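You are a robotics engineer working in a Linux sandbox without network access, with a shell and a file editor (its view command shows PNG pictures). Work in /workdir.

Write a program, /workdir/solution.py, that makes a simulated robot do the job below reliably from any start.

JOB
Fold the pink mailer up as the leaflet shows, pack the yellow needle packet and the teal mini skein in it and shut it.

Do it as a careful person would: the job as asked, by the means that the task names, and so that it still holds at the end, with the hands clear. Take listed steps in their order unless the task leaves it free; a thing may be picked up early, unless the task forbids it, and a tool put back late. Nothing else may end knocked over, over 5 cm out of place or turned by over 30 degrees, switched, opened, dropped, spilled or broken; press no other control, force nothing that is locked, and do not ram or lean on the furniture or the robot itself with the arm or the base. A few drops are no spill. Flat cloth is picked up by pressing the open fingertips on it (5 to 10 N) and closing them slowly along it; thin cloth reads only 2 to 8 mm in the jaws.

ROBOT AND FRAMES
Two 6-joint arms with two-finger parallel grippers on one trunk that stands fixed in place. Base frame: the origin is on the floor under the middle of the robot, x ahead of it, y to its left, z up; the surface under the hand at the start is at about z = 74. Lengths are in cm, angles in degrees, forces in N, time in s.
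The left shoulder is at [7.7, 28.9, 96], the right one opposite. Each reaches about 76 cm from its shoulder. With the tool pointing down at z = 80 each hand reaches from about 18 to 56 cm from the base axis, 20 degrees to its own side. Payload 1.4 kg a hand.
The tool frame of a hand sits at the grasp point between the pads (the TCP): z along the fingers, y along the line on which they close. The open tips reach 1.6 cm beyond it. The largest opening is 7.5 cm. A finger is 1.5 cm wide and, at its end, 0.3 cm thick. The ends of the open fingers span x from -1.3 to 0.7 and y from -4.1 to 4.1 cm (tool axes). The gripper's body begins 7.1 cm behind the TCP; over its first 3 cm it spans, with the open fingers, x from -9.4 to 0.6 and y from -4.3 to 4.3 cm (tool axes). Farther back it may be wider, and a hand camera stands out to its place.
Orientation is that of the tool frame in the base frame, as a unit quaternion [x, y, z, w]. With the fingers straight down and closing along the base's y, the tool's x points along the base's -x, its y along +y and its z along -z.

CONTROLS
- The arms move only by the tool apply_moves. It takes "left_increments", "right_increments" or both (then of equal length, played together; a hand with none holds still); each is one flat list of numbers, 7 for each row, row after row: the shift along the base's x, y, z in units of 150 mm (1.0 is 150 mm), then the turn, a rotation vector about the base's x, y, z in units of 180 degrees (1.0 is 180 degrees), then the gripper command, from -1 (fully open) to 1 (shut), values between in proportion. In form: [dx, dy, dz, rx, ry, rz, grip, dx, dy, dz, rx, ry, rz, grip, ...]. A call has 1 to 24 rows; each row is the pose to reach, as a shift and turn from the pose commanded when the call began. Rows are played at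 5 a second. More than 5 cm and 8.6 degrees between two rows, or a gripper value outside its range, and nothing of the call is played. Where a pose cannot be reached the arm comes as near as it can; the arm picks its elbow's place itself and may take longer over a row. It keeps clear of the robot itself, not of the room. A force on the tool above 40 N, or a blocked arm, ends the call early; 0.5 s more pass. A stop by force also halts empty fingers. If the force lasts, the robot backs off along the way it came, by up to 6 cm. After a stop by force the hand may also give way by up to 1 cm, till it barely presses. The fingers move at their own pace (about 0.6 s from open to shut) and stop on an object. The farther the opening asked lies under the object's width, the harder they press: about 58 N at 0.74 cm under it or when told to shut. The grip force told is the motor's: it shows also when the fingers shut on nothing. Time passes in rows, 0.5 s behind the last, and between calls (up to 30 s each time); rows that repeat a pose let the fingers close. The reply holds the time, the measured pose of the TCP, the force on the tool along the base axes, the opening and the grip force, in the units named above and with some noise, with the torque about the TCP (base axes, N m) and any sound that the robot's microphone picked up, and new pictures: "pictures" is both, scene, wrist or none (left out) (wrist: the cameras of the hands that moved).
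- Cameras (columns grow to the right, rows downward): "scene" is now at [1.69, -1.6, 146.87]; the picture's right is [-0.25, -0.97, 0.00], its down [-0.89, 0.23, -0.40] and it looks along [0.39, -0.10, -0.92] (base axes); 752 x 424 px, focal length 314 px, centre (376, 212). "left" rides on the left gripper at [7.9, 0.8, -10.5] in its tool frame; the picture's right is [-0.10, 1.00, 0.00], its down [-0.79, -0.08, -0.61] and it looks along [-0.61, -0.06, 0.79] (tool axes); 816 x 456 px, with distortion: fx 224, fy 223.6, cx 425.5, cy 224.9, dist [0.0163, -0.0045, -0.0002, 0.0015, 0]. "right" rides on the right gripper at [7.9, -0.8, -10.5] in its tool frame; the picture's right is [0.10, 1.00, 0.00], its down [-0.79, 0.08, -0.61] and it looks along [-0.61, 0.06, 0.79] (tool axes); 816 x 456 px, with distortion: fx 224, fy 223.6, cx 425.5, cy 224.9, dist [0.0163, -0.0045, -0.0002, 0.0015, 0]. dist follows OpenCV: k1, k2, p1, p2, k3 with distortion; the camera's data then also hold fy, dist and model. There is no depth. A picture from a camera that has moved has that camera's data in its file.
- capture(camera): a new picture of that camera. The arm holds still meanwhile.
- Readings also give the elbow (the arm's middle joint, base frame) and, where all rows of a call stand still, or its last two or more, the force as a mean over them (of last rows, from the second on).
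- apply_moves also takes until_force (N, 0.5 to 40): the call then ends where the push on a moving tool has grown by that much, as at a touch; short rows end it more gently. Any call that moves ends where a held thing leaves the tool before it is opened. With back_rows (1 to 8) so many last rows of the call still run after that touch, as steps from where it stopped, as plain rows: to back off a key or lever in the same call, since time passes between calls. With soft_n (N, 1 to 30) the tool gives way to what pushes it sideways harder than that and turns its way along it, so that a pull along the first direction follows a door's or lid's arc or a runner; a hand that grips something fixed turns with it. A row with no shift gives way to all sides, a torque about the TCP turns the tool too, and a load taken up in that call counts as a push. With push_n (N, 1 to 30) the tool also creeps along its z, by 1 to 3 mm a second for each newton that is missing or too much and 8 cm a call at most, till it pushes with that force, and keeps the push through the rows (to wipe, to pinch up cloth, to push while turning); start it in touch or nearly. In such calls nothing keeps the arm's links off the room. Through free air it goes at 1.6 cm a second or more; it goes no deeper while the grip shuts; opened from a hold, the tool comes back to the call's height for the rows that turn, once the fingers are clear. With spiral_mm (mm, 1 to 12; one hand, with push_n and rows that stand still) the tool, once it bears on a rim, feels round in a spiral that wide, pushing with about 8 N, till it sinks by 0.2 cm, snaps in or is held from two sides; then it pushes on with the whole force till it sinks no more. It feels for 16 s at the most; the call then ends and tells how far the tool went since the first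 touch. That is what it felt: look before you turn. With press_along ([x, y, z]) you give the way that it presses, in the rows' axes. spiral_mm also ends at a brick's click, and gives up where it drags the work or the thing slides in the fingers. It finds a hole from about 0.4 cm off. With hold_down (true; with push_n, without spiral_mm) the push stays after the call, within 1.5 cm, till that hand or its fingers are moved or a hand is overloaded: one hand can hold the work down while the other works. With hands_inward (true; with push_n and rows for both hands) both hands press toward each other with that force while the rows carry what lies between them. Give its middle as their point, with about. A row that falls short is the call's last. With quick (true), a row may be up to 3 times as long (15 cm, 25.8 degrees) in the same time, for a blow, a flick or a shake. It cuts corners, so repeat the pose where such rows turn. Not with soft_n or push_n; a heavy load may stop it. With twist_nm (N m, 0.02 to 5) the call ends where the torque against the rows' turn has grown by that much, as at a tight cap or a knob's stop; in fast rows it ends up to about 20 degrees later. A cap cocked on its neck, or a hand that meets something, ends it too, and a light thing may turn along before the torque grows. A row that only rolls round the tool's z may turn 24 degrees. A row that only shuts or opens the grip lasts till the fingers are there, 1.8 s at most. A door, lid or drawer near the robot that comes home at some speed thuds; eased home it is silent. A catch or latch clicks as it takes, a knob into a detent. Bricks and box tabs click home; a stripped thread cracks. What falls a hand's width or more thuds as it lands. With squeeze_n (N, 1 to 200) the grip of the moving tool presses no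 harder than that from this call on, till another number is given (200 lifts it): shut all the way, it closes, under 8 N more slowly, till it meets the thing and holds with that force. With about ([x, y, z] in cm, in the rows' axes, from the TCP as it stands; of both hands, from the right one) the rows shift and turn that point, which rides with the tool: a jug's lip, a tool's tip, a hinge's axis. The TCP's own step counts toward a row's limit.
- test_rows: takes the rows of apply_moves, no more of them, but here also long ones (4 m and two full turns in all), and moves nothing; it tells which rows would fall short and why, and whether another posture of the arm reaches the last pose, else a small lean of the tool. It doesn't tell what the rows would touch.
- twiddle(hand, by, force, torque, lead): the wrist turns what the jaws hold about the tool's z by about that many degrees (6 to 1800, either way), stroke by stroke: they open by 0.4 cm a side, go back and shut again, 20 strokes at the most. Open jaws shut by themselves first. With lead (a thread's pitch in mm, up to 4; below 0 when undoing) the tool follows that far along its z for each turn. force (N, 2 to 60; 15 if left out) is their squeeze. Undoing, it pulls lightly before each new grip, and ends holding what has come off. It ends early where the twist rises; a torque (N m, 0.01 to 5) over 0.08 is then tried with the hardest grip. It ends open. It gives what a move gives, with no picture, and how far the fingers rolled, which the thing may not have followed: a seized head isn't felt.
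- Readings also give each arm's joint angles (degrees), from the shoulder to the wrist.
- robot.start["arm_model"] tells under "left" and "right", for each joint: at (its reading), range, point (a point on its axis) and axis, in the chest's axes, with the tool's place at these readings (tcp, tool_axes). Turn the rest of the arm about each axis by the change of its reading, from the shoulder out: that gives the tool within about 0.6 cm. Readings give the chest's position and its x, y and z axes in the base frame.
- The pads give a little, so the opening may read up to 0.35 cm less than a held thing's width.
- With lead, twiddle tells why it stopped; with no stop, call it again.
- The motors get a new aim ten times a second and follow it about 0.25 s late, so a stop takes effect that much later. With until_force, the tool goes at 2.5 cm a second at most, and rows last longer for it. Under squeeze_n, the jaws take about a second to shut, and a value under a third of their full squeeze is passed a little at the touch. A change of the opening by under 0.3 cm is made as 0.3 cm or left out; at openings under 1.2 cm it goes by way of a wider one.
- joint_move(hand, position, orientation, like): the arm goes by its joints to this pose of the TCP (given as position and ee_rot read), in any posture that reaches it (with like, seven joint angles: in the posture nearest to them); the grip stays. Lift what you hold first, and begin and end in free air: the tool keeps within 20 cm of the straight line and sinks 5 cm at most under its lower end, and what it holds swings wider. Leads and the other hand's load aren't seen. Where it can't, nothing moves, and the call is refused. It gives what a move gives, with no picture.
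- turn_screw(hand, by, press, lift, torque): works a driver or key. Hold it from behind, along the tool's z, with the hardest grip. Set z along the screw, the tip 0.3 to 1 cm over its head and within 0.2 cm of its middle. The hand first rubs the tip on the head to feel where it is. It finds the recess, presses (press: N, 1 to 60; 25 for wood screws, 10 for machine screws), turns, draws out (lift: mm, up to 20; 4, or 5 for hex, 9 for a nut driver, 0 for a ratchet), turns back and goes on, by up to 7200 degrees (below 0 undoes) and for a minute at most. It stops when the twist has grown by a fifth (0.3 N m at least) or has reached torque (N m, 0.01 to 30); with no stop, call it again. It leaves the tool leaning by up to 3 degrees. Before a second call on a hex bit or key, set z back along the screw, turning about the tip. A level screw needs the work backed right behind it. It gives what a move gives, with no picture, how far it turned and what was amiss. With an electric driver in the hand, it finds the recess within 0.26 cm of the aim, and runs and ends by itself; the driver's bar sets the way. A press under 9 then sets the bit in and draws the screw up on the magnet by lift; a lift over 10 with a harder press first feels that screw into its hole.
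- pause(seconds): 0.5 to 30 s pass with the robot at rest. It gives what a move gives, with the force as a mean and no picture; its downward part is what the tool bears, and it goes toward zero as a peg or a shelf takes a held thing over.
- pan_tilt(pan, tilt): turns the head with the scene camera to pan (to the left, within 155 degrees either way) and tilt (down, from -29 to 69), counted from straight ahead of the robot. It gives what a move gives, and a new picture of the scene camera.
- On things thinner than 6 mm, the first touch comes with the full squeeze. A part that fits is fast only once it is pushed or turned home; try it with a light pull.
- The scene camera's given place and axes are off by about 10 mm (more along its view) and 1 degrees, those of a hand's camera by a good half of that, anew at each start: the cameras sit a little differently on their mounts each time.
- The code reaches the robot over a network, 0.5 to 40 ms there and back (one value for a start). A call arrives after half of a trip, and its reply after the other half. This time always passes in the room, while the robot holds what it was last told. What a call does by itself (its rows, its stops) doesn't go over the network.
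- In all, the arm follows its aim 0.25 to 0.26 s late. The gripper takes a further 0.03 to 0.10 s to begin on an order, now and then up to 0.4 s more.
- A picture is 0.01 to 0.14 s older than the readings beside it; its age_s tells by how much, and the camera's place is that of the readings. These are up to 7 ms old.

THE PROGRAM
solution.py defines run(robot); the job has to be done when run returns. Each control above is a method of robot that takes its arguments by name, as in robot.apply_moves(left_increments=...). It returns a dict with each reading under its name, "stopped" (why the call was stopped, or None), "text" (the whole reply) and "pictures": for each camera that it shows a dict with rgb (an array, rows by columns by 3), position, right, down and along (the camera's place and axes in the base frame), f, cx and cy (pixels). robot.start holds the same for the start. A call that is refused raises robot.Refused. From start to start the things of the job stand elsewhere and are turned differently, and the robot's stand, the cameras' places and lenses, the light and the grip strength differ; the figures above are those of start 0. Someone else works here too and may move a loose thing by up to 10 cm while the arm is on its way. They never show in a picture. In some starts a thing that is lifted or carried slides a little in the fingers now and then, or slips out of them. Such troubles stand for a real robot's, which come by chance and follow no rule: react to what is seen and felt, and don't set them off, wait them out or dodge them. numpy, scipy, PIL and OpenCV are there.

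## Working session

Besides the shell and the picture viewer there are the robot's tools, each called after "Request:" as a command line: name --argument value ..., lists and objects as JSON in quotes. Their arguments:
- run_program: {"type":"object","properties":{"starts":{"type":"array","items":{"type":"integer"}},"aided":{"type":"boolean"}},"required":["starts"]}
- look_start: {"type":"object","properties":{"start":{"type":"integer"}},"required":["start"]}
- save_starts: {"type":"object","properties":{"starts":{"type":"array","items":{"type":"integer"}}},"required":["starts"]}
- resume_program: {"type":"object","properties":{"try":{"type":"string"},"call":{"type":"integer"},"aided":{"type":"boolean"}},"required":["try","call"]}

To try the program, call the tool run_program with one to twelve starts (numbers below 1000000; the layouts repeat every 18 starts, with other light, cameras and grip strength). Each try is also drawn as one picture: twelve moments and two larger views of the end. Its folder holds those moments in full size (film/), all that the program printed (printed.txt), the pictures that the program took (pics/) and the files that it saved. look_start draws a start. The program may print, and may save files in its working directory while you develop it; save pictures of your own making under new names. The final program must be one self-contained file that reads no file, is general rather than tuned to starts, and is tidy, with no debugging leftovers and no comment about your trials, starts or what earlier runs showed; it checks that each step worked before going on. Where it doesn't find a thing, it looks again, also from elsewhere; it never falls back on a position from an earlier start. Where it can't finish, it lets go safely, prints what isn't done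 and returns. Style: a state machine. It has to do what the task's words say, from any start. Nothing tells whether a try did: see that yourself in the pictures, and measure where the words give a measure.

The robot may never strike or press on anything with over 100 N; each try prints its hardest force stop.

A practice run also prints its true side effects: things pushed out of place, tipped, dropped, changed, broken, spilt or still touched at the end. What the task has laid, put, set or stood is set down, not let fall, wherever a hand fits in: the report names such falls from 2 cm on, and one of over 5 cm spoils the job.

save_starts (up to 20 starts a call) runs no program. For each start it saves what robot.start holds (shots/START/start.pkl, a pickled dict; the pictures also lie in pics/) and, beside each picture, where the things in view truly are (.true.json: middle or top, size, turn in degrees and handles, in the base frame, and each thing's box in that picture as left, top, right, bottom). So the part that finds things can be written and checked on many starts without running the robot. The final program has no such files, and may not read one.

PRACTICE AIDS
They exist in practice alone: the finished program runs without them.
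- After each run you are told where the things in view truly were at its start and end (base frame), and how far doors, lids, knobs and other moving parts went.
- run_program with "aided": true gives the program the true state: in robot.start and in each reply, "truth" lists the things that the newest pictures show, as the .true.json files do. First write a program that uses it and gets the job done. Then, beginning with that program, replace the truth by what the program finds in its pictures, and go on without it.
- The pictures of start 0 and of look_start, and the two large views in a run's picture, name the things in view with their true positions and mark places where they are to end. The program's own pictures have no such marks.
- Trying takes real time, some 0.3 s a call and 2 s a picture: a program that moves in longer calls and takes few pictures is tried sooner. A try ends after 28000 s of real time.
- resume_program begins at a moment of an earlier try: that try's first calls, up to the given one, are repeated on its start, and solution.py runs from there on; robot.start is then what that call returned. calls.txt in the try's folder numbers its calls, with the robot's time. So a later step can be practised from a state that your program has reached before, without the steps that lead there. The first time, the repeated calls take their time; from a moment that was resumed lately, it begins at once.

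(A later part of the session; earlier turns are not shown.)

```bash
cd /workdir && sed -n 312,480p job.py; grep -n "ITEMS" lib*.py job.py dev3.py | cut -c1-200; cat mk.py
```

```text
        rim = rim_points(np.zeros(3), self.belief.x[Belief.ANGLES])[1]
        x, y, z = ((origin + rim[rim[:, 2] > 1] @ frame.T - pose.p) @ pose.R).T
        beside = (x > np.maximum(1.3 * z - 3.5, -10.5)) & (x < np.where(z < -9, 11.5, 1.5))
        return np.any(beside & (abs(y) < 6) & (z < 2.5))

    def choose_grasp(self, name, spot=None):
        """The hand, flip and tilt that suit best to carry the item to a spot, else to the tray; None if none does."""
        place, options = self.items[name], []
        side = 'left' if place[1] > 0 else 'right'
        ways = ((15, 0, 32, -15, 45, -28), (0, 10, -10, 20, -20)) if spot else ((32,), (0,))
        for flip, lean, sway in itertools.product((0, 180), *ways):
            tilt, in_line = turn(0, sway) @ turn(1, -lean) @ DOWN, place + [0, 0, flip, 0]
            low, high = item_pose(in_line, tilt, .8, 6.5), item_pose(in_line, tilt, 7, 6.5)
            goal = item_pose((*(spot or (TRAY_X - 1, 18 * SIGN[side])), 0), tilt, .8, 6.5)
            path = [high] + [low.toward(goal, part) for part in np.linspace(0, 1, 9)]
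            if all(self.reaches(side, pose) for pose in path) and not any(map(self.meets_mailer, (low, high))):
                options.append((abs(lean - 15) + 5 * abs(sway) + abs(wrap(in_line[2])) / 4, flip, tilt))
        return (side, *min(options, key=lambda option: option[0])[1:]) if options else None

    def take(self, name, grasp):
        """Grips the item where it lies and lifts it a little; tells where that was."""
        if grasp is None:
            raise Trouble(f'no hand gets at the {name}')
        side, flip, tilt = grasp
        place = self.items.pop(name)
        self.move(**{side: item_pose(place + [0, 0, flip, 0], tilt, 7, 6.5)})
        found = find_item(name, [self.belief.sight(self.view(side))])
        if found is not None:
            self.items[name] = found.copy()
        if found is None or differ(found, place, 3, 20):
            raise Trouble(f'the {name} is no longer where it was')
        found[2] = place[2] + flip + wrap(2 * (found[2] - place[2])) / 2
        self.move(step=1.5, **{side: [item_pose(found, tilt, height, 6.5) for height in (4, .8)]})
        self.move(step=1, squeeze=18, **{side: item_pose(found, tilt, .8, 0)})
        del self.items[name]
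        self.check_grip(side, name)
        self.move(step=1.5, carrying=True, **{side: item_pose(found, tilt, 2.3, 0)})
        return found

    def check_grip(self, side, name):
        if not 1.2 < self.reading[side + '_grip_width'] < 4.5:
            raise Trouble(f'the {name} is not in the jaws')

    def set_down(self, name, side, place, tilt):
        self.move(step=2, carrying=True, **{side: item_pose(place, tilt, 2.3, 0)})
        self.move(step=.7, carrying=True, **{side: item_pose(place, tilt, .8, 0)})
        self.move(step=1, squeeze=200, **{side: item_pose(place, tilt, .8, 6.5)})
        self.move(**{side: item_pose(place, tilt, 8, 6.5)})
        self.items[name] = np.array(place, float)

    def search(self, name):
        """Looks for an item that is not in view, with the arms out of the way and then from the hands."""
        self.move_aside(self.tries['search', name])
        self.look_for(name, [self.view(camera) for camera in ('scene', 'left', 'right')])
        if name in self.items:
            self.tries['search', name] = 0

    def park(self, name):
        """Sets the item down beside the work, where it is easy to take again."""
        s = 1 if self.items[name][1] > 0 else -1
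        taken = ~self.table | self.work_area()
        for other in set(self.items) - {name}:
            taken |= plan_mask(item_faces(other, self.items[other]), 5)
        crowded = cv2.blur(taken.astype('f4'), (13, 23))
        distance = np.hypot(2 * (PLAN_X - 37 - self.tries['park', name]), PLAN_Y - 38 * s)
        cost = distance + 300 * crowded + 100 * (PLAN_X < 36)
        spot = PLAN_X.flat[cost.argmin()], PLAN_Y.flat[cost.argmin()]
        grasp = self.choose_grasp(name, spot)
        if self.items[name][0] < (21.5 if grasp else 26):
            self.draw_out(name, 'left' if s > 0 else 'right')
        elif grasp is None and len(self.locked) == 2:
            self.hold_tray('right' if s > 0 else 'left', TRAY_X, -7 * s)
        else:
            self.take(name, grasp)
            self.set_down(name, grasp[0], (*spot, 0, 0), grasp[2])

    def draw_out(self, name, side):
        """Hooks the fingertips over an item that lies too near the robot's stand, and drags it away from there."""
        x, y, yaw, _ = self.items.pop(name)
        behind = np.min(ITEMS[name][:2] / 2 / np.maximum(np.abs(cos_sin(yaw)), .01)) + 1.5
        R = turn(1, 46) @ turn(2, -85 * SIGN[side]) @ DOWN
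        hook = Pose([max(x - behind, 17.2), y, TABLE + ITEMS[name][2] - .5] - R @ TIP, R, 0)
        way, pull = np.array([27 - x, 0, 0]), (2, 0, -3)
        self.move(**{side: [hook.moved((6, 0, 8), 0), hook.moved((0, 0, 2.5), 0)]})
        self.move(step=.7, **{side: [hook, hook.moved(force=pull), hook.moved(way, force=pull)]})
        self.move(step=1.5, **{side: [hook.moved(way + [-1, 0, 3]), hook.moved(way + [2, 0, 8])]})

    def pack(self, name):
        """Carries the item over the side wall and lays it on the tray's floor; if that fails, brings it back."""
        self.foresee_brushing()
        grasp = self.choose_grasp(name)
        place = self.take(name, grasp)
        side, _, tilt = grasp
        u = self.free_lane(name, side)

        def at(u, v, z):
            return self.on(side, (u, v, z), attitude(0, 0, 32), 0)

        self.astray.add(name)
        try:
            self.glance('scene')
            self.move(step=2, carrying=True, **{side: [at(18, 1, 2.3), at(17, 0, 6.5), at(14.5, -3.5, 8.7),
                                                       at(u, -3.5, 8.7), at(u, -.6, 8.2), at(u, .4, 7)]})
            self.move(step=1, carrying=True, **{side: at(u, .4, 1.1)})
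            if self.miss(side)[2] > .8:
                raise Trouble(f'the {name} does not get down to the floor')
        except Trouble:
            if self.reading[side + '_grip_width'] > 1.2:
                now = self.pose(side)
                now = now.moved((0, 0, max(0, TABLE + 10 - now.p[2])), 0)
                self.move(step=2, carrying=True, **{side: [now, item_pose(place, tilt, 8.5, 0)]})
                self.set_down(name, side, place, tilt)
            raise
        self.leave_in_tray(name, side, u)

    def foresee_brushing(self):
        self.foresee({panel: self.belief.angle(panel) - 6 for panel in ('left wing', 'right wing', 'flap')})

    def free_lane(self, name, side):
        """How far to this hand's side of the tray's middle the item is to lie, beside the other one."""
        for other, place in self.items.items():
            if other != name and self.is_in_tray(other, place):
                return 2.5 * SIGN[side] * np.sign(self.in_mailer_frame(other, place)[0][0])
        return 2.5

    def leave_in_tray(self, name, side, u):
        opening = self.reading[side + '_grip_width'] + 1.4
        self.move(squeeze=200, **{side: self.arms[side].aim.moved(width=opening)})
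        self.astray.discard(name)
        self.move(**{side: [self.on(side, point, attitude(0, 0, 32), opening)
                            for point in ((u, -1, 6), (u, -3.5, 10), (14, -3.5, 12))]})

    def lay_again(self, name):
        """Takes an item that has slipped into the tray, and lays it on the floor; one that leans swings down flat."""
        self.foresee_brushing()
        middle, length = self.in_mailer_frame(name, self.items[name])
        side = 'right' if middle[0] > 0 else 'left'
        middle, length = (vector * [-SIGN[side], 1, 1] for vector in (middle, length))
        lane, reach, opening = self.free_lane(name, side), 2.5 * length[2], ITEMS[name][1] + 2
        u, v, z = np.clip(middle + reach * length, [0, -4.5, 1.1], [7.7 - opening / 2, 3, 7])
        yaw = np.clip(np.degrees(np.arctan2(length[0], -length[1])), -20, 20) * (reach < .5)

        def at(point, yaw=0., width=0., out=0):
            R = turn(2, yaw) @ attitude(0, np.interp(point[0], (2.5, 5), (0, -20)), 24 if reach > .5 else 32)
            return self.on(side, point - out * R[:, 2], R, width)

        self.move(**{side: [self.on(side, (way, -3.5, 10), attitude(0, 0, 32), opening) for way in (14, 2.5)]})
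        self.move(step=1, **{side: [at((u, v, z), yaw, opening, 6 - z / 2), at((u, v, z), yaw, opening)]})
        if self.reading[side + '_force'][2] > 12:
            raise Trouble(f'the fingers do not get round the {name}')
        self.move(squeeze=18, **{side: at((u, v, z), yaw)})
        del self.items[name]
        self.check_grip(side, name)
        v, z = min(v + .4, 0), max(z + 1.2, 4.5)
        self.move(step=.7, **{side: [at((u, v, z), yaw), at((lane, v, z)), at((lane, .4 - reach, 1.2))]})
        self.check_grip(side, name)
        self.leave_in_tray(name, side, lane)

    # ------------------------------------------------------------ holding and moving the mailer

    def align(self):
        """One stroke that drags the flat blank toward its working place, under two fingertips."""
        now = self.belief.x[Belief.POSE][[0, 1, 5]]
        way = np.array([self.flat_x, 0, SQUARE]) - now
        way *= min(1, 38 / max(abs(way[2]), 1))
        spots = np.array([(u, v, 0) for u in np.arange(-20, 21, 2.5) for v in np.arange(-10, 28, 2.5)])
        room = cv2.erode(PANEL_MASKS.any(0).astype('u1'), np.ones((31, 31), 'u1'))
        spots = spots[room[(10 * spots[:, 1] + 150).astype(int), (10 * spots[:, 0] + 250).astype(int)] > 0]
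        tracks = np.array([spots @ turn(2, yaw).T + [x, y, TABLE + CARD] for x, y, yaw in
lib2.py:8:ITEMS = {'skein': np.array([8.4, 3.3, 3.3]), 'packet': np.array([8.5, 2.4, 1.7])}
lib2.py:131:    return np.array([place[0], place[1], TABLE + abs(R[2]) @ ITEMS[name] / 2]), R
lib2.py:143:    return [middle + (face * ITEMS[name] / 2) @ R.T for face in faces]
lib2.py:160:        if blob.sum() > 1.3 * ITEMS[name][0] * ITEMS[name][1]:
job.py:71:            undone += [f'packing the {name}' for name in ITEMS if not self.is_packed(name)] + ['shutting the lid']
job.py:104:        for name in ITEMS:
job.py:138:        for name in ITEMS:
job.py:194:            for name in ITEMS:
job.py:391:        behind = np.min(ITEMS[name][:2] / 2 / np.maximum(np.abs(cos_sin(yaw)), .01)) + 1.5
job.py:393:        hook = Pose([max(x - behind, 17.2), y, TABLE + ITEMS[name][2] - .5] - R @ TIP, R, 0)
job.py:450:        lane, reach, opening = self.free_lane(name, side), 2.5 * length[2], ITEMS[name][1] + 2
# mk.py [final] [key=value ...]: builds solution.py (dev build unless "final")
import sys,re,glob
a=sys.argv[1:]; files=['lib1.py','lib2.py','lib3.py','job.py']+([] if 'final' in a else ['dev3.py']); src=''
for f in files: src+=('\n' if src else '')+re.sub(r'^from (dev\w*|lib\w*|job) import \*\n','',open(f).read().lstrip('\n'),flags=re.M)
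for f in a:
    if f.endswith('.py'): src+='\n'+open(f).read()
for kv in a:
    if '=' in kv:
        k,v=kv.split('=')
        if k=='load': r,n=v.split('/'); v=glob.glob(f'/workdir/runs/{r}*/ck{n}.pkl')[0]
        src+=f'CFG[{k!r}]={(v if k!="fix" else v=="1")!r}\n'
open('solution.py','w').write(src); compile(src,'s','exec')
```

```bash
cd /workdir && cat runs/149_start115/printed.txt; cat sm.sh; cat lg.sh
```

```text
roll_side right was cut short: stopped in row 3 (right hand): the force on the tool passed its limit at 40 N (the readings are from after the stop); the commanded pose is now the measured one
roll_side right was cut short: stopped in row 2 (right hand): the force on the tool passed its limit at 40 N (the readings are from after the stop); the commanded pose is now the measured one
Done: the mailer is folded, packed and shut.
#!/bin/bash
# sm.sh RUN...: only what is out of the ordinary (repeated states, troubles, BAD estimates), plus the last line
for d in $(for r in "$@"; do ls -d runs/$r*; done); do echo "#### $d"; python3 - $d/log.txt <<'P'
import sys,re,os
L=[re.sub(r' +',' ',re.sub(r' t=\d+','',l.rstrip())).replace('[ ','[') for l in open(sys.argv[1]) if not re.match(r' \d',l)]
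B=[]
for l in L:
    if l.startswith('=='): B.append([l])
    elif B and not(l.startswith(' glance') or l.startswith(' calibrate')): B[-1].append(l)
key=lambda b:re.sub(r'^== \d+ ([^\[]*)\[.*',r'\1',b[0]).strip()
keys=[key(b) for b in B]; out=[]
for b,k in zip(B,keys):
    odd=os.environ.get('ALL') or keys.count(k)>1 and k!='align' or any(re.search('BAD|cut short|!|CRASH|Not done|Could not',l) for l in b[1:]) or b is B[-1]
    if odd: out.append('\n'+' '.join(b).replace('== ','').replace(' review err',' ~').replace('the force on the tool passed its limit at','')[:int(os.environ.get('W',230))]+'\n')
    else: out.append(b[0].split()[1]+':'+k[:4]+k.partition(' ')[2][:1]+' ')
print(''.join(out).replace('\n\n','\n').strip())
P
done
#!/bin/bash
# lg.sh RUN [from to]: summary or the calls in a range
f=$(ls runs/$1*/log.txt | head -1)
if [ -z "$2" ]; then grep -v '^ [0-9]' $f | cut -c1-${W:-210}; else awk -v a=$2 -v b=$3 '/^ [0-9]/{n=$1} /^== [0-9]/{n=$2+.5} n>=a&&n<=b' $f | cut -c1-${W:-190}; fi
```

```bash
cd /workdir && sed -n 480,702p job.py
```

```text
        tracks = np.array([spots @ turn(2, yaw).T + [x, y, TABLE + CARD] for x, y, yaw in
                           now + np.outer(np.linspace(0, 1, 7), way)])
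        x, y = tracks[..., 0], tracks[..., 1]
        strain = np.maximum(max(29, self.near_edge + 2) - x, x - 45).max(0).clip(0)
        apart = (y[:, :, None] - y[:, None, :]).min(0)
        worth = -abs(apart - 26) - 4 * (strain[:, None] + strain) - .3 * abs(y[3][:, None] + y[3])
        chosen = dict(zip(SIGN, np.unravel_index(worth.argmax(), worth.shape)))

        def press(side, k, height=0., force=(0, 0, 0)):
            point = tracks[k, chosen[side]]
            R = turn(1, -np.interp(point[0], (36, 52), (0, 28))) @ turn(0, -10 * SIGN[side]) @ DOWN
            return Pose(point + [0, 0, height] - R @ TIP, R, 0, force)

        def pull(side, k):
            return 6 * (.5 * unit(tracks[k, chosen[side]] - tracks[k - 1, chosen[side]]) - [0, 0, 1])

        self.move(**{side: [press(side, 0, 8), press(side, 0, 3)] for side in SIGN})
        self.glance('right')
        self.move(step=.7, **{side: [press(side, 0, .2), press(side, 0, 0, (0, 0, -6))] for side in SIGN})
        self.move(step=1, **{side: [press(side, k, 0, pull(side, k)) for k in range(1, 7)] for side in SIGN})
        self.move(step=1, **{side: press(side, 6, 0, pull(side, 6) - 3 * self.miss(side) * [1, 1, 0]) for side in SIGN})
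        self.belief.place(*now + way, 1, 3)
        self.move(step=1, **{side: [press(side, 6, .3), press(side, 6, 5)] for side in SIGN})

    def bear_down(self, side, pose, force):
        """Presses on what lies at about this pose, and goes up or down until the force read is the one wanted."""
        height = 0.
        for _ in range(3):
            self.move(step=.17, **{side: pose.moved((0, 0, height), force=(0, 0, -force))})
            excess = self.reading[side + '_force'][2] - force
            if abs(excess) < 3:
                break
            height += np.clip(excess / 30, -.3, .3)
        return self.arms[side].aim.p[2] - pose.p[2]

    def hold_base(self, side, u, v, R=attitude(90, 35, 8), enter=-1):
        """Pins the base to the table with the shut fingers; they come down where the wrist misses the flap."""
        def at(u, v, z):
            return self.on(side, (u, v, z), R, 0)

        self.move(**{side: [at(u + 5, enter, 11), at(u, enter, 3.5), at(u, v, 2)]})
        self.exits[side] = [[at(u, v, .8), at(u, v, 2), at(u, v - 1, 5)], at(u + 5, -1, 11)]
        self.move(step=.3, **{side: at(u, v, .7)})
        self.bear_down(side, at(u, v, .45), 16)

    def hold_tray(self, side, x, y=0):
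        """Grips the front wall, slides the tray to this place and presses it down."""
        def at(width, z=3.2, force=0):
            return self.on(side, (2.6, -5.9, z), attitude(90, 42, 0), width, (0, 0, -force))

        beside = self.on(side, (13, -8, 11), attitude(60, 35, 0), 4)
        self.move(**{side: [beside, at(4, 10)]})
        self.glance(side)
        self.move(step=1.5, **{side: at(4)})
        self.move(squeeze=200, **{side: at(0)})
        if y or not self.stands_at(x, 1, 3):
            self.belief.place(x, y, SQUARE, .4, 1.5)
            self.move(step=1.5, **{side: at(0)})
        self.exits[side] = [[at(0), at(4)], at(4, 10)]
        self.move(**{side: at(0, force=10)})

    def hold_side_wall(self, side):
        """Pins the tray to the table with the fingertips in the corner between a side wall's top and the wing."""
        def at(u, z):
            return self.on(side, (u, -3.5, z), attitude(0, 32, 10), 0)

        self.move(**{side: [at(16, 13), at(11, 9)]})
        self.glance(side)
        self.exits[side] = [[at(8.4, 7), at(11, 9)], at(16, 13)]
        self.move(step=.4, **{side: [at(8.3, 7.4), at(8.3, 6.2)]})
        self.bear_down(side, at(8.3, 6.5), 18)
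        if self.reading[side + '_force'][2] < 10 or self.miss(side)[2] < -1.5:
            raise Trouble('the fingertips are not on the side wall')

    def shift(self, x):
        self.hold_tray('left', x)

    def feel_table(self, side, pose, tip=TIP):
        """The height at which this fingertip just clears the table."""
        self.move(step=.6, **{side: [pose, pose.moved(force=(0, 0, -4))]})
        now = self.pose(side)
        return (now.p + now.R @ (tip * [1, -SIGN[side], 1]))[2] - TABLE + .2

    def load_on_other_finger(self, side):
        """How much of the downward push goes through the finger that is not meant to bear it."""
        R, tip = self.pose(side).R, self.arms[side].aim.tip
        moment = 100 * np.array(self.reading[side + '_wrist_torque']) - np.cross(R @ tip, self.reading[side + '_force'])
        lever = np.cross(R[:, 1] * -2 * tip[1], [0, 0, 1])
        return moment @ lever / (lever @ lever)

    def pinch_up(self, side, crease, away, length, R, finger, top, squeeze=14, press=24, behind=.7):
        """Lifts a flat panel's edge: one finger pins the card behind the crease, the other closes on the edge."""
        away = np.array([*away, 0.])
        anchor, axis = np.array([*crease, .4]) - behind * away, np.cross(away, [0, 0, 1])

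        def at(angle, width=None, force=0, height=0):
            edge = length * np.array(cos_sin(angle)) + [behind, -CARD]
            tilted = spin(axis * np.degrees(np.arctan2(edge[1], edge[0]))) @ R
            tip = fingertip(finger, width or np.linalg.norm(edge) - .15)
            return self.on(side, anchor + [0, 0, height], tilted, width or 3, (0, 0, -force), tip)

        self.move(**{side: [at(0, 7.5, height=8), at(0, 7.5, height=2.3)]})
        self.glance(side)
        self.move(step=.5, **{side: at(.5, 7.5, height=.3)})
        for start in np.arange(.5, 5):
            anchor[2] += self.bear_down(side, at(start, 7.5), press)
            if self.load_on_other_finger(side) < 4:
                break
        self.move(step=.5, squeeze=squeeze, **{side: at(start, force=press)})
        self.move(step=.4, **{side: [at(angle, force=press + 2) for angle in np.linspace(start, top, 7)[1:]]})
        self.wait(12)
        pose = self.arms[side].aim
        self.move(squeeze=200, **{side: pose.moved((0, 0, .2), 7.5)})
        self.move(**{side: pose.moved((0, 0, 4), 7.5)})

    # ------------------------------------------------------------ back and front wall

    def lift_back(self):
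        """Slides a finger under the lid's right wing and swings lid and back wall up by it."""
        self.foresee({'back': 45, 'lid': 1, 'right wing': 13}, {'back': 0, 'lid': 0, 'right wing': 10})
        lower, R = fingertip(-1, 7.5), turn(2, -12) @ attitude(0, 66)

        def flat(u, z):
            return self.on('right', (u, 18.7, z), R, 7.5, tip=lower)

        def swung(angle, u, force=2.3):
            c, s = cos_sin(angle)
            return self.on('right', (u, 5.9 + 13 * c, 13 * s), turn(0, angle / 2) @ R, 7.5,
                           (0, -force * s, force * c), lower)

        if self.belief.angle('right wing') < 8 or self.tries['lift_back',] > 2:
            self.pinch_up('right', (8.2, 19), (1, 0), 5.48, attitude(0, 0, 28), 1, 35, behind=.9)
        self.move(right=flat(17, 4))
        self.hold_base('left', 2, 0, attitude(75, 26, 20))
        floor = self.feel_table('right', flat(15.5, .6), lower)
        self.move(step=.7, right=[flat(15, floor), flat(11.2, floor)])
        self.move(step=1.5, right=[swung(4, 9.6, 1.5), swung(9, 7.6), *(swung(lid, 7) for lid in range(27, 96, 17))])
        self.wait(5)
        self.move(step=1.5, right=[swung(80, 7, 0), swung(60, 7.5, 0), swung(42, 9, 0), swung(42, 18, 0)])

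    def set_back(self):
        """Takes the back wall by its ear, draws the blank away from the robot and overfolds the wall."""
        self.foresee({'back': 82, 'lid': 0, 'right back ear': 0}, {'back': 55, 'lid': 0, 'right back ear': 0})
        now = self.belief.angle('back')

        def at(angle, lean=None, width=0, out=0, force=0):
            R, (c, s) = attitude(-90, 30, (lean or angle) - 90), cos_sin(angle)
            return self.on('right', [12.2, 5.9 + 3.5 * c, .15 + 3.5 * s] - out * R[:, 2], R, width, (0, 0, -force))

        lean = max(now, 68)
        self.move(right=[self.on('right', (24, 6, 13), attitude(-10, 35, 5), 5), at(now, lean, 5, 8)])
        self.glance('right')
        self.move(step=1, right=at(now, lean, 5))
        self.move(squeeze=200, right=at(max(now, 55), lean))
        self.move(right=at(max(now, 72)))
        self.belief.place(WALLS_X, 0, SQUARE, 1, 3)
        self.move(step=1, right=at(85))
        self.move(step=1, right=[at(angle, force=2) for angle in (100, 120, 135, 144)])
        self.wait(20)
        self.move(step=1, right=[at(angle) for angle in (120, 100, 82)])
        self.move(right=[at(82, width=4), at(82, width=4, out=8), self.on('right', (24, 2, 13), attitude(-30, 25, 5))])

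    def raise_front(self):
        """Slides a finger under the front wall's edge and overfolds the wall."""
        self.foresee({'front': 84}, {'front': 45}, {'front': 9})
        now = self.belief.angle('front')

        def at(angle, force, gap=0):
            ahead, inward = np.interp(angle, (10, 50), (38, 45)), np.interp(angle, (20, 110), (8, 38))
            depth, width = np.interp(angle, (50, 100), (.7, 1.1)), np.interp(angle, (60, 130), (2.2, 1.3))
            (c, s), (along, up) = cos_sin(angle), cos_sin(max(angle, 90 - ahead))
            normal = np.array([0, up, along])
            point = [6, -5.9 - 6.26 * c + depth * along - gap, .15 + 6.26 * s - depth * up] - .3 * normal
            point[2] = max(point[2], floor)
            return self.on('right', point, attitude(90, inward, ahead), width, force * normal, fingertip(1, width))

        def holder(push):
            return pinned.moved(force=pinned.force - push * self.belief.frame()[1][:, 1])

        floor, start = .7, max(now, 9)
        if now < 14:
            self.move(right=self.on('right', (10, -8, 10), attitude(60, 20), 7.5))
            self.pinch_up('right', (6, -5.9), (0, -1), 6.26, attitude(90, 25), -1, 28, 19, 26, .75)
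        self.move(right=at(9, 0, 1).moved((0, 0, 3 + start / 10), 2.2))
        self.hold_base('left', -3, 2, attitude(90, 35, 2), enter=-4)
        pinned, floor = self.arms['left'].aim, self.feel_table('right', at(9, 0, 1), fingertip(1, 2.2))
        self.move(step=.7, right=at(9, 0, 1))
        self.move(step=.5, right=at(9, 3), left=holder(1))
        self.move(step=.8, right=[at(angle, 5.5) for angle in (13, 20, *range(30, 141, 10))], left=holder(2))
        self.wait(15)
        self.move(step=1, right=[at(angle, 0) for angle in range(140, 59, -20)], left=holder(0))
        self.move(right=self.arms['right'].aim.moved((-1, 0, 3)))

    # ------------------------------------------------------------ ears and side walls

    def fold_ears(self, side):
        """Pushes the two ears of one side round from behind, well past the right angle."""
        ears = {1: side + ' back ear', -1: side + ' front ear'}
        walls = {wall: min(self.belief.angle(wall), 76) for wall in ('front', 'back')}
        self.foresee(*({ears[1]: back, ears[-1]: front, **walls} for back, front in ((85, 85), (85, 0), (0, 85))))

        def at(end, angle, force=0, shift=(0, 0, 0)):
            c, s = cos_sin(angle)
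            ahead = np.interp(angle, (0, 140), (0, 25) if end > 0 else (22, -8))
            inward = np.interp(angle, (0, 60), (40, 30)) if end > 0 else 30
            radius = np.interp(angle, (-16, 30), (4.2, 3.5))
            point = np.add([9 + radius * c + .5 * s, end * (6.3 - radius * s + .5 * c), 2.3], shift)
            return self.on(side, point, attitude(-75, inward, ahead), 0, (-force * s, -force * c * end, 0))

        self.hold_base(OTHER[side], 2, .5)
        for end, ear in ears.items():
            if self.belief.angle(ear) > 60:
                continue
            if end > 0:
                self.move(**{side: [at(end, -26, shift=(8, -4, 7)), at(end, -26, shift=(5, 0, 1))]})
            else:
                self.move(**{side: at(end, -16, shift=(0, 0, 6))})
            self.move(step=1.5, **{side: at(end, -26 if end > 0 else -16)})
            self.move(step=.8, **{side: [at(end, angle, 2) for angle in (15, 30, 45, 60, 75, 90, 110, 125, 143)]})
            self.wait(10)
            self.move(step=1.2, **{side: [at(end, angle) for angle in (120, 100, 80, 55)]})
            self.move(**{side: at(end, 55, shift=(2, 0, 6))})
```

```bash
cd /workdir && awk '{printf "%s:%s:%s ", $1,$2,substr($4,1,1)} END{print ""}' runs/149_start115/calls.txt | cut -c2800-6200; ls runs/149_start115/pics | grep png | tr '\n' ' ' | cut -c900-2400
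```

```text
536.5:p 250:536.6:c 251:536.6:c 252:536.7:c 253:539.8:a 254:541.5:a 255:542.5:a 256:545.8:a 257:551.4:p 258:552.9:a 259:554.7:a 260:556.0:a 261:558.0:p 262:558.1:c 263:558.1:c 264:558.2:c 265:560.7:a 266:562.8:p 267:562.8:c 268:564.2:a 269:569.6:a 270:571.1:a 271:575.9:a 272:588.4:p 273:590.8:a 274:591.7:a 275:592.4:a 276:594.6:a 277:596.6:p 278:596.6:c 279:596.7:c 280:596.7:c 281:601.6:a 282:603.1:a 283:606.9:a 284:607.6:a 285:608.3:a 286:610.1:a 287:612.1:p 288:612.1:c 289:614.6:a 290:618.3:a 291:623.5:a 292:625.6:a 293:627.5:a 294:634.0:p 295:635.8:a 296:637.1:a 297:639.6:a 298:642.2:p 299:642.9:a 300:644.6:a 301:648.2:p 302:649.5:a 303:650.9:a 304:652.2:a 305:655.7:p 306:657.1:a 307:658.0:a 308:661.5:p 309:662.3:a 310:665.8:p 311:667.5:a 312:671.0:p 313:671.9:a 314:678.5:a 315:680.3:a 316:681.9:a 317:683.0:a 318:686.1:a 319:686.9:j 320:687.6:j 321:689.7:p 322:689.7:c 323:689.8:c 324:689.8:c 325:695.9:a 326:697.5:a 327:701.2:a 328:702.2:a 329:703.9:a 330:705.9:p 331:706.0:c 332:708.0:p 333:708.0:c 334:711.8:a 335:713.5:a 336:714.8:a 337:721.4:p 338:723.1:a 339:724.2:a 340:726.8:a 341:729.3:p 342:730.0:a 343:732.0:a 344:733.1:a 345:736.7:p 346:738.0:a 347:739.5:a 348:741.1:a 349:744.6:p 350:745.5:a 351:747.3:a 352:749.2:a 353:750.8:a 354:751.9:a 355:755.2:a 356:755.9:j 357:756.7:j 358:758.7:p 359:758.7:c 360:758.8:c 361:758.8:c 362:765.0:a 363:766.6:a 364:770.3:a 365:771.3:a 366:773.0:a 367:775.0:p 368:775.1:c 369:777.1:p 370:777.1:c 371:780.9:a 372:782.7:a 373:784.1:a 374:790.6:p 375:792.6:a 376:793.7:a 377:796.3:a 378:798.8:p 379:799.5:a 380:801.5:a 381:803.0:a 382:804.2:a 383:807.7:p 384:809.8:a 385:811.3:a 386:812.6:a 387:816.2:p 388:817.3:a 389:820.8:p 390:821.6:a 391:822.7:a 392:823.9:a 393:827.4:p 394:829.0:a 395:830.2:a 396:838.7:p 397:843.1:a 398:844.0:a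 399:845.9:a 400:848.5:a 401:849.6:a 402:852.8:a 403:854.8:p 404:854.8:c 405:854.9:c 406:854.9:c 407:857.2:a 408:859.3:p 409:859.3:c 410:860.7:a 411:866.1:a 412:866.8:a 413:868.4:a 414:873.0:a 415:885.5:p 416:887.9:a 417:888.8:a 418:891.0:a 419:891.7:a 420:893.7:p 421:893.8:c 422:893.8:c 423:893.9:c 424:898.1:a 425:900.1:p 426:900.1:c 427:902.0:a 428:902.9:a 429:903.8:a 430:905.2:a 431:906.0:a 432:908.2:a 433:909.3:a 434:912.3:a 435:914.3:p 436:914.3:c 437:914.4:c 438:914.4:c 439:918.2:a 440:920.2:p 441:920.2:c 442:922.1:a 443:923.0:a 444:924.4:a 445:926.1:a 446:928.1:p 447:928.1:c 448:930.6:a 449:934.5:a 450:939.7:a 451:941.9:a 452:943.7:a 453:950.2:p 454:952.0:a 455:953.1:a 456:955.7:a 457:958.2:p 458:959.1:a 459:960.9:a 460:962.2:a 461:965.8:p 462:967.1:a 463:969.0:a 464:970.6:a 465:974.1:p 466:975.1:a 467:976.3:a 468:984.8:p 469:988.7:a 470:989.7:a 471:991.6:a 472:993.8:a 473:994.9:a 474:997.8:a 475:999.9:p 476:999.9:c 477:999.9:c 478:1000.0:c 479:1003.6:a 480:1005.6:p 481:1005.6:c 482:1007.2:a 483:1008.2:a 484:1009.9:a 485:1011.3:a 486:1014.6:a 487:1016.6:p 488:1016.7:c 489:1018.3:a 490:1019.2:a 491:1023.8:a 492:1027.3:p 493:1029.3:a 494:1033.3:a 495:1035.2:a 496:1037.3:a 497:1038.5:a 498:1041.4:a 499:1043.5:p 500:1043.5:c 501:1043.5:c 502:1043.6:c 503:1047.6:a 504:1049.6:p 505:1049.7:c 506:1051.5:a 507:1052.4:a 508:1053.8:a 509:1057.3:a 510:1059.3:p 511:1059.3:c 512:1061.4:p 513:1061.4:c 514:1062.9:a 515:1068.0:a 516:1081.6:p 517:1082.9:a 518:1084.0:a 519:1087.5:a 520:1090.0:a 521:1091.2:a 522:1094.3:a 523:1096.3:p 524:1096.4:c 525:1096.4:c 526:1096.5:c 527:1100.6:a 528:110
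png 326_right.png 362_scene.png 363_left.png 364_right.png 371_right.png 373_right.png 400_scene.png 401_left.png 402_right.png 409_right.png 411_right.png 447_scene.png 448_left.png 449_right.png 452_left.png 464_scene.png 465_left.png 466_right.png 469_left.png 479_scene.png 480_left.png 481_right.png 484_right.png 490_left.png 520_scene.png 521_left.png 522_right.png 525_left.png 532_right.png 544_scene.png 545_left.png 546_right.png 549_left.png 555_right.png 557_right.png 568_scene.png 569_left.png 570_right.png 573_right.png 579_left.png 590_scene.png 591_left.png 592_right.png 595_left.png 600_scene.png 609_scene.png 610_left.png 611_right.png 614_right.png 619_scene.png 628_scene.png 629_left.png 630_right.png 633_right.png 636_left.png 637_scene.png 640_left.png 641_scene.png 644_left.png 645_scene.png 655_scene.png 656_left.png 657_right.png 
```

```bash
cd /workdir && sed -i "s/^ITEMS = {'skein': np.array(\[8.4, 3.3, 3.3\]), 'packet': np.array(\[8.5, 2.4, 1.7\])}/ITEMS = {'packet': np.array([8.5, 2.4, 1.7]), 'skein': np.array([8.4, 3.3, 3.3])}/" lib2.py && grep -n "^ITEMS" lib2.py && grep -n "skein\|packet" lib*.py job.py dev3.py | cut -c1-180; python3 mk.py fix=0 && tail -3 solution.py
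```

```text
8:ITEMS = {'packet': np.array([8.5, 2.4, 1.7]), 'skein': np.array([8.4, 3.3, 3.3])}
lib1.py:1:"""Folds the pink mailer, packs the needle packet and the mini skein in it, and shuts it.
lib2.py:8:ITEMS = {'packet': np.array([8.5, 2.4, 1.7]), 'skein': np.array([8.4, 3.3, 3.3])}
lib2.py:79:                        'skein': lit & (warm < -.3) & (cool > -.3) & (cool < .15),
lib2.py:80:                        'packet': lit & (warm > .08) & (warm < .4) & (cool < -.4)}
lib2.py:136:    if name == 'skein':
dev3.py:29:            pic=r['pictures'][a['camera']]; s.shots.append(dict(n=s.n,tag=tag,camera=a['camera'],pic={k:v for k,v in pic.items() if k!='rgb'},key=int(np.asarray(pic['rgb
    g.say('== end',g.n,g.tpose(),' '.join(f'{AB[n]}={a:.0f}' for n,a in zip(PANELS,g.tang())),f"t={g.reading['time_s']:.0f} cpu={time.process_time():.0f}")
    pickle.dump(dict(log=g.log,shots=g.shots,looks=g.looks),open('data.pkl','wb'))
CFG['fix']=False
```

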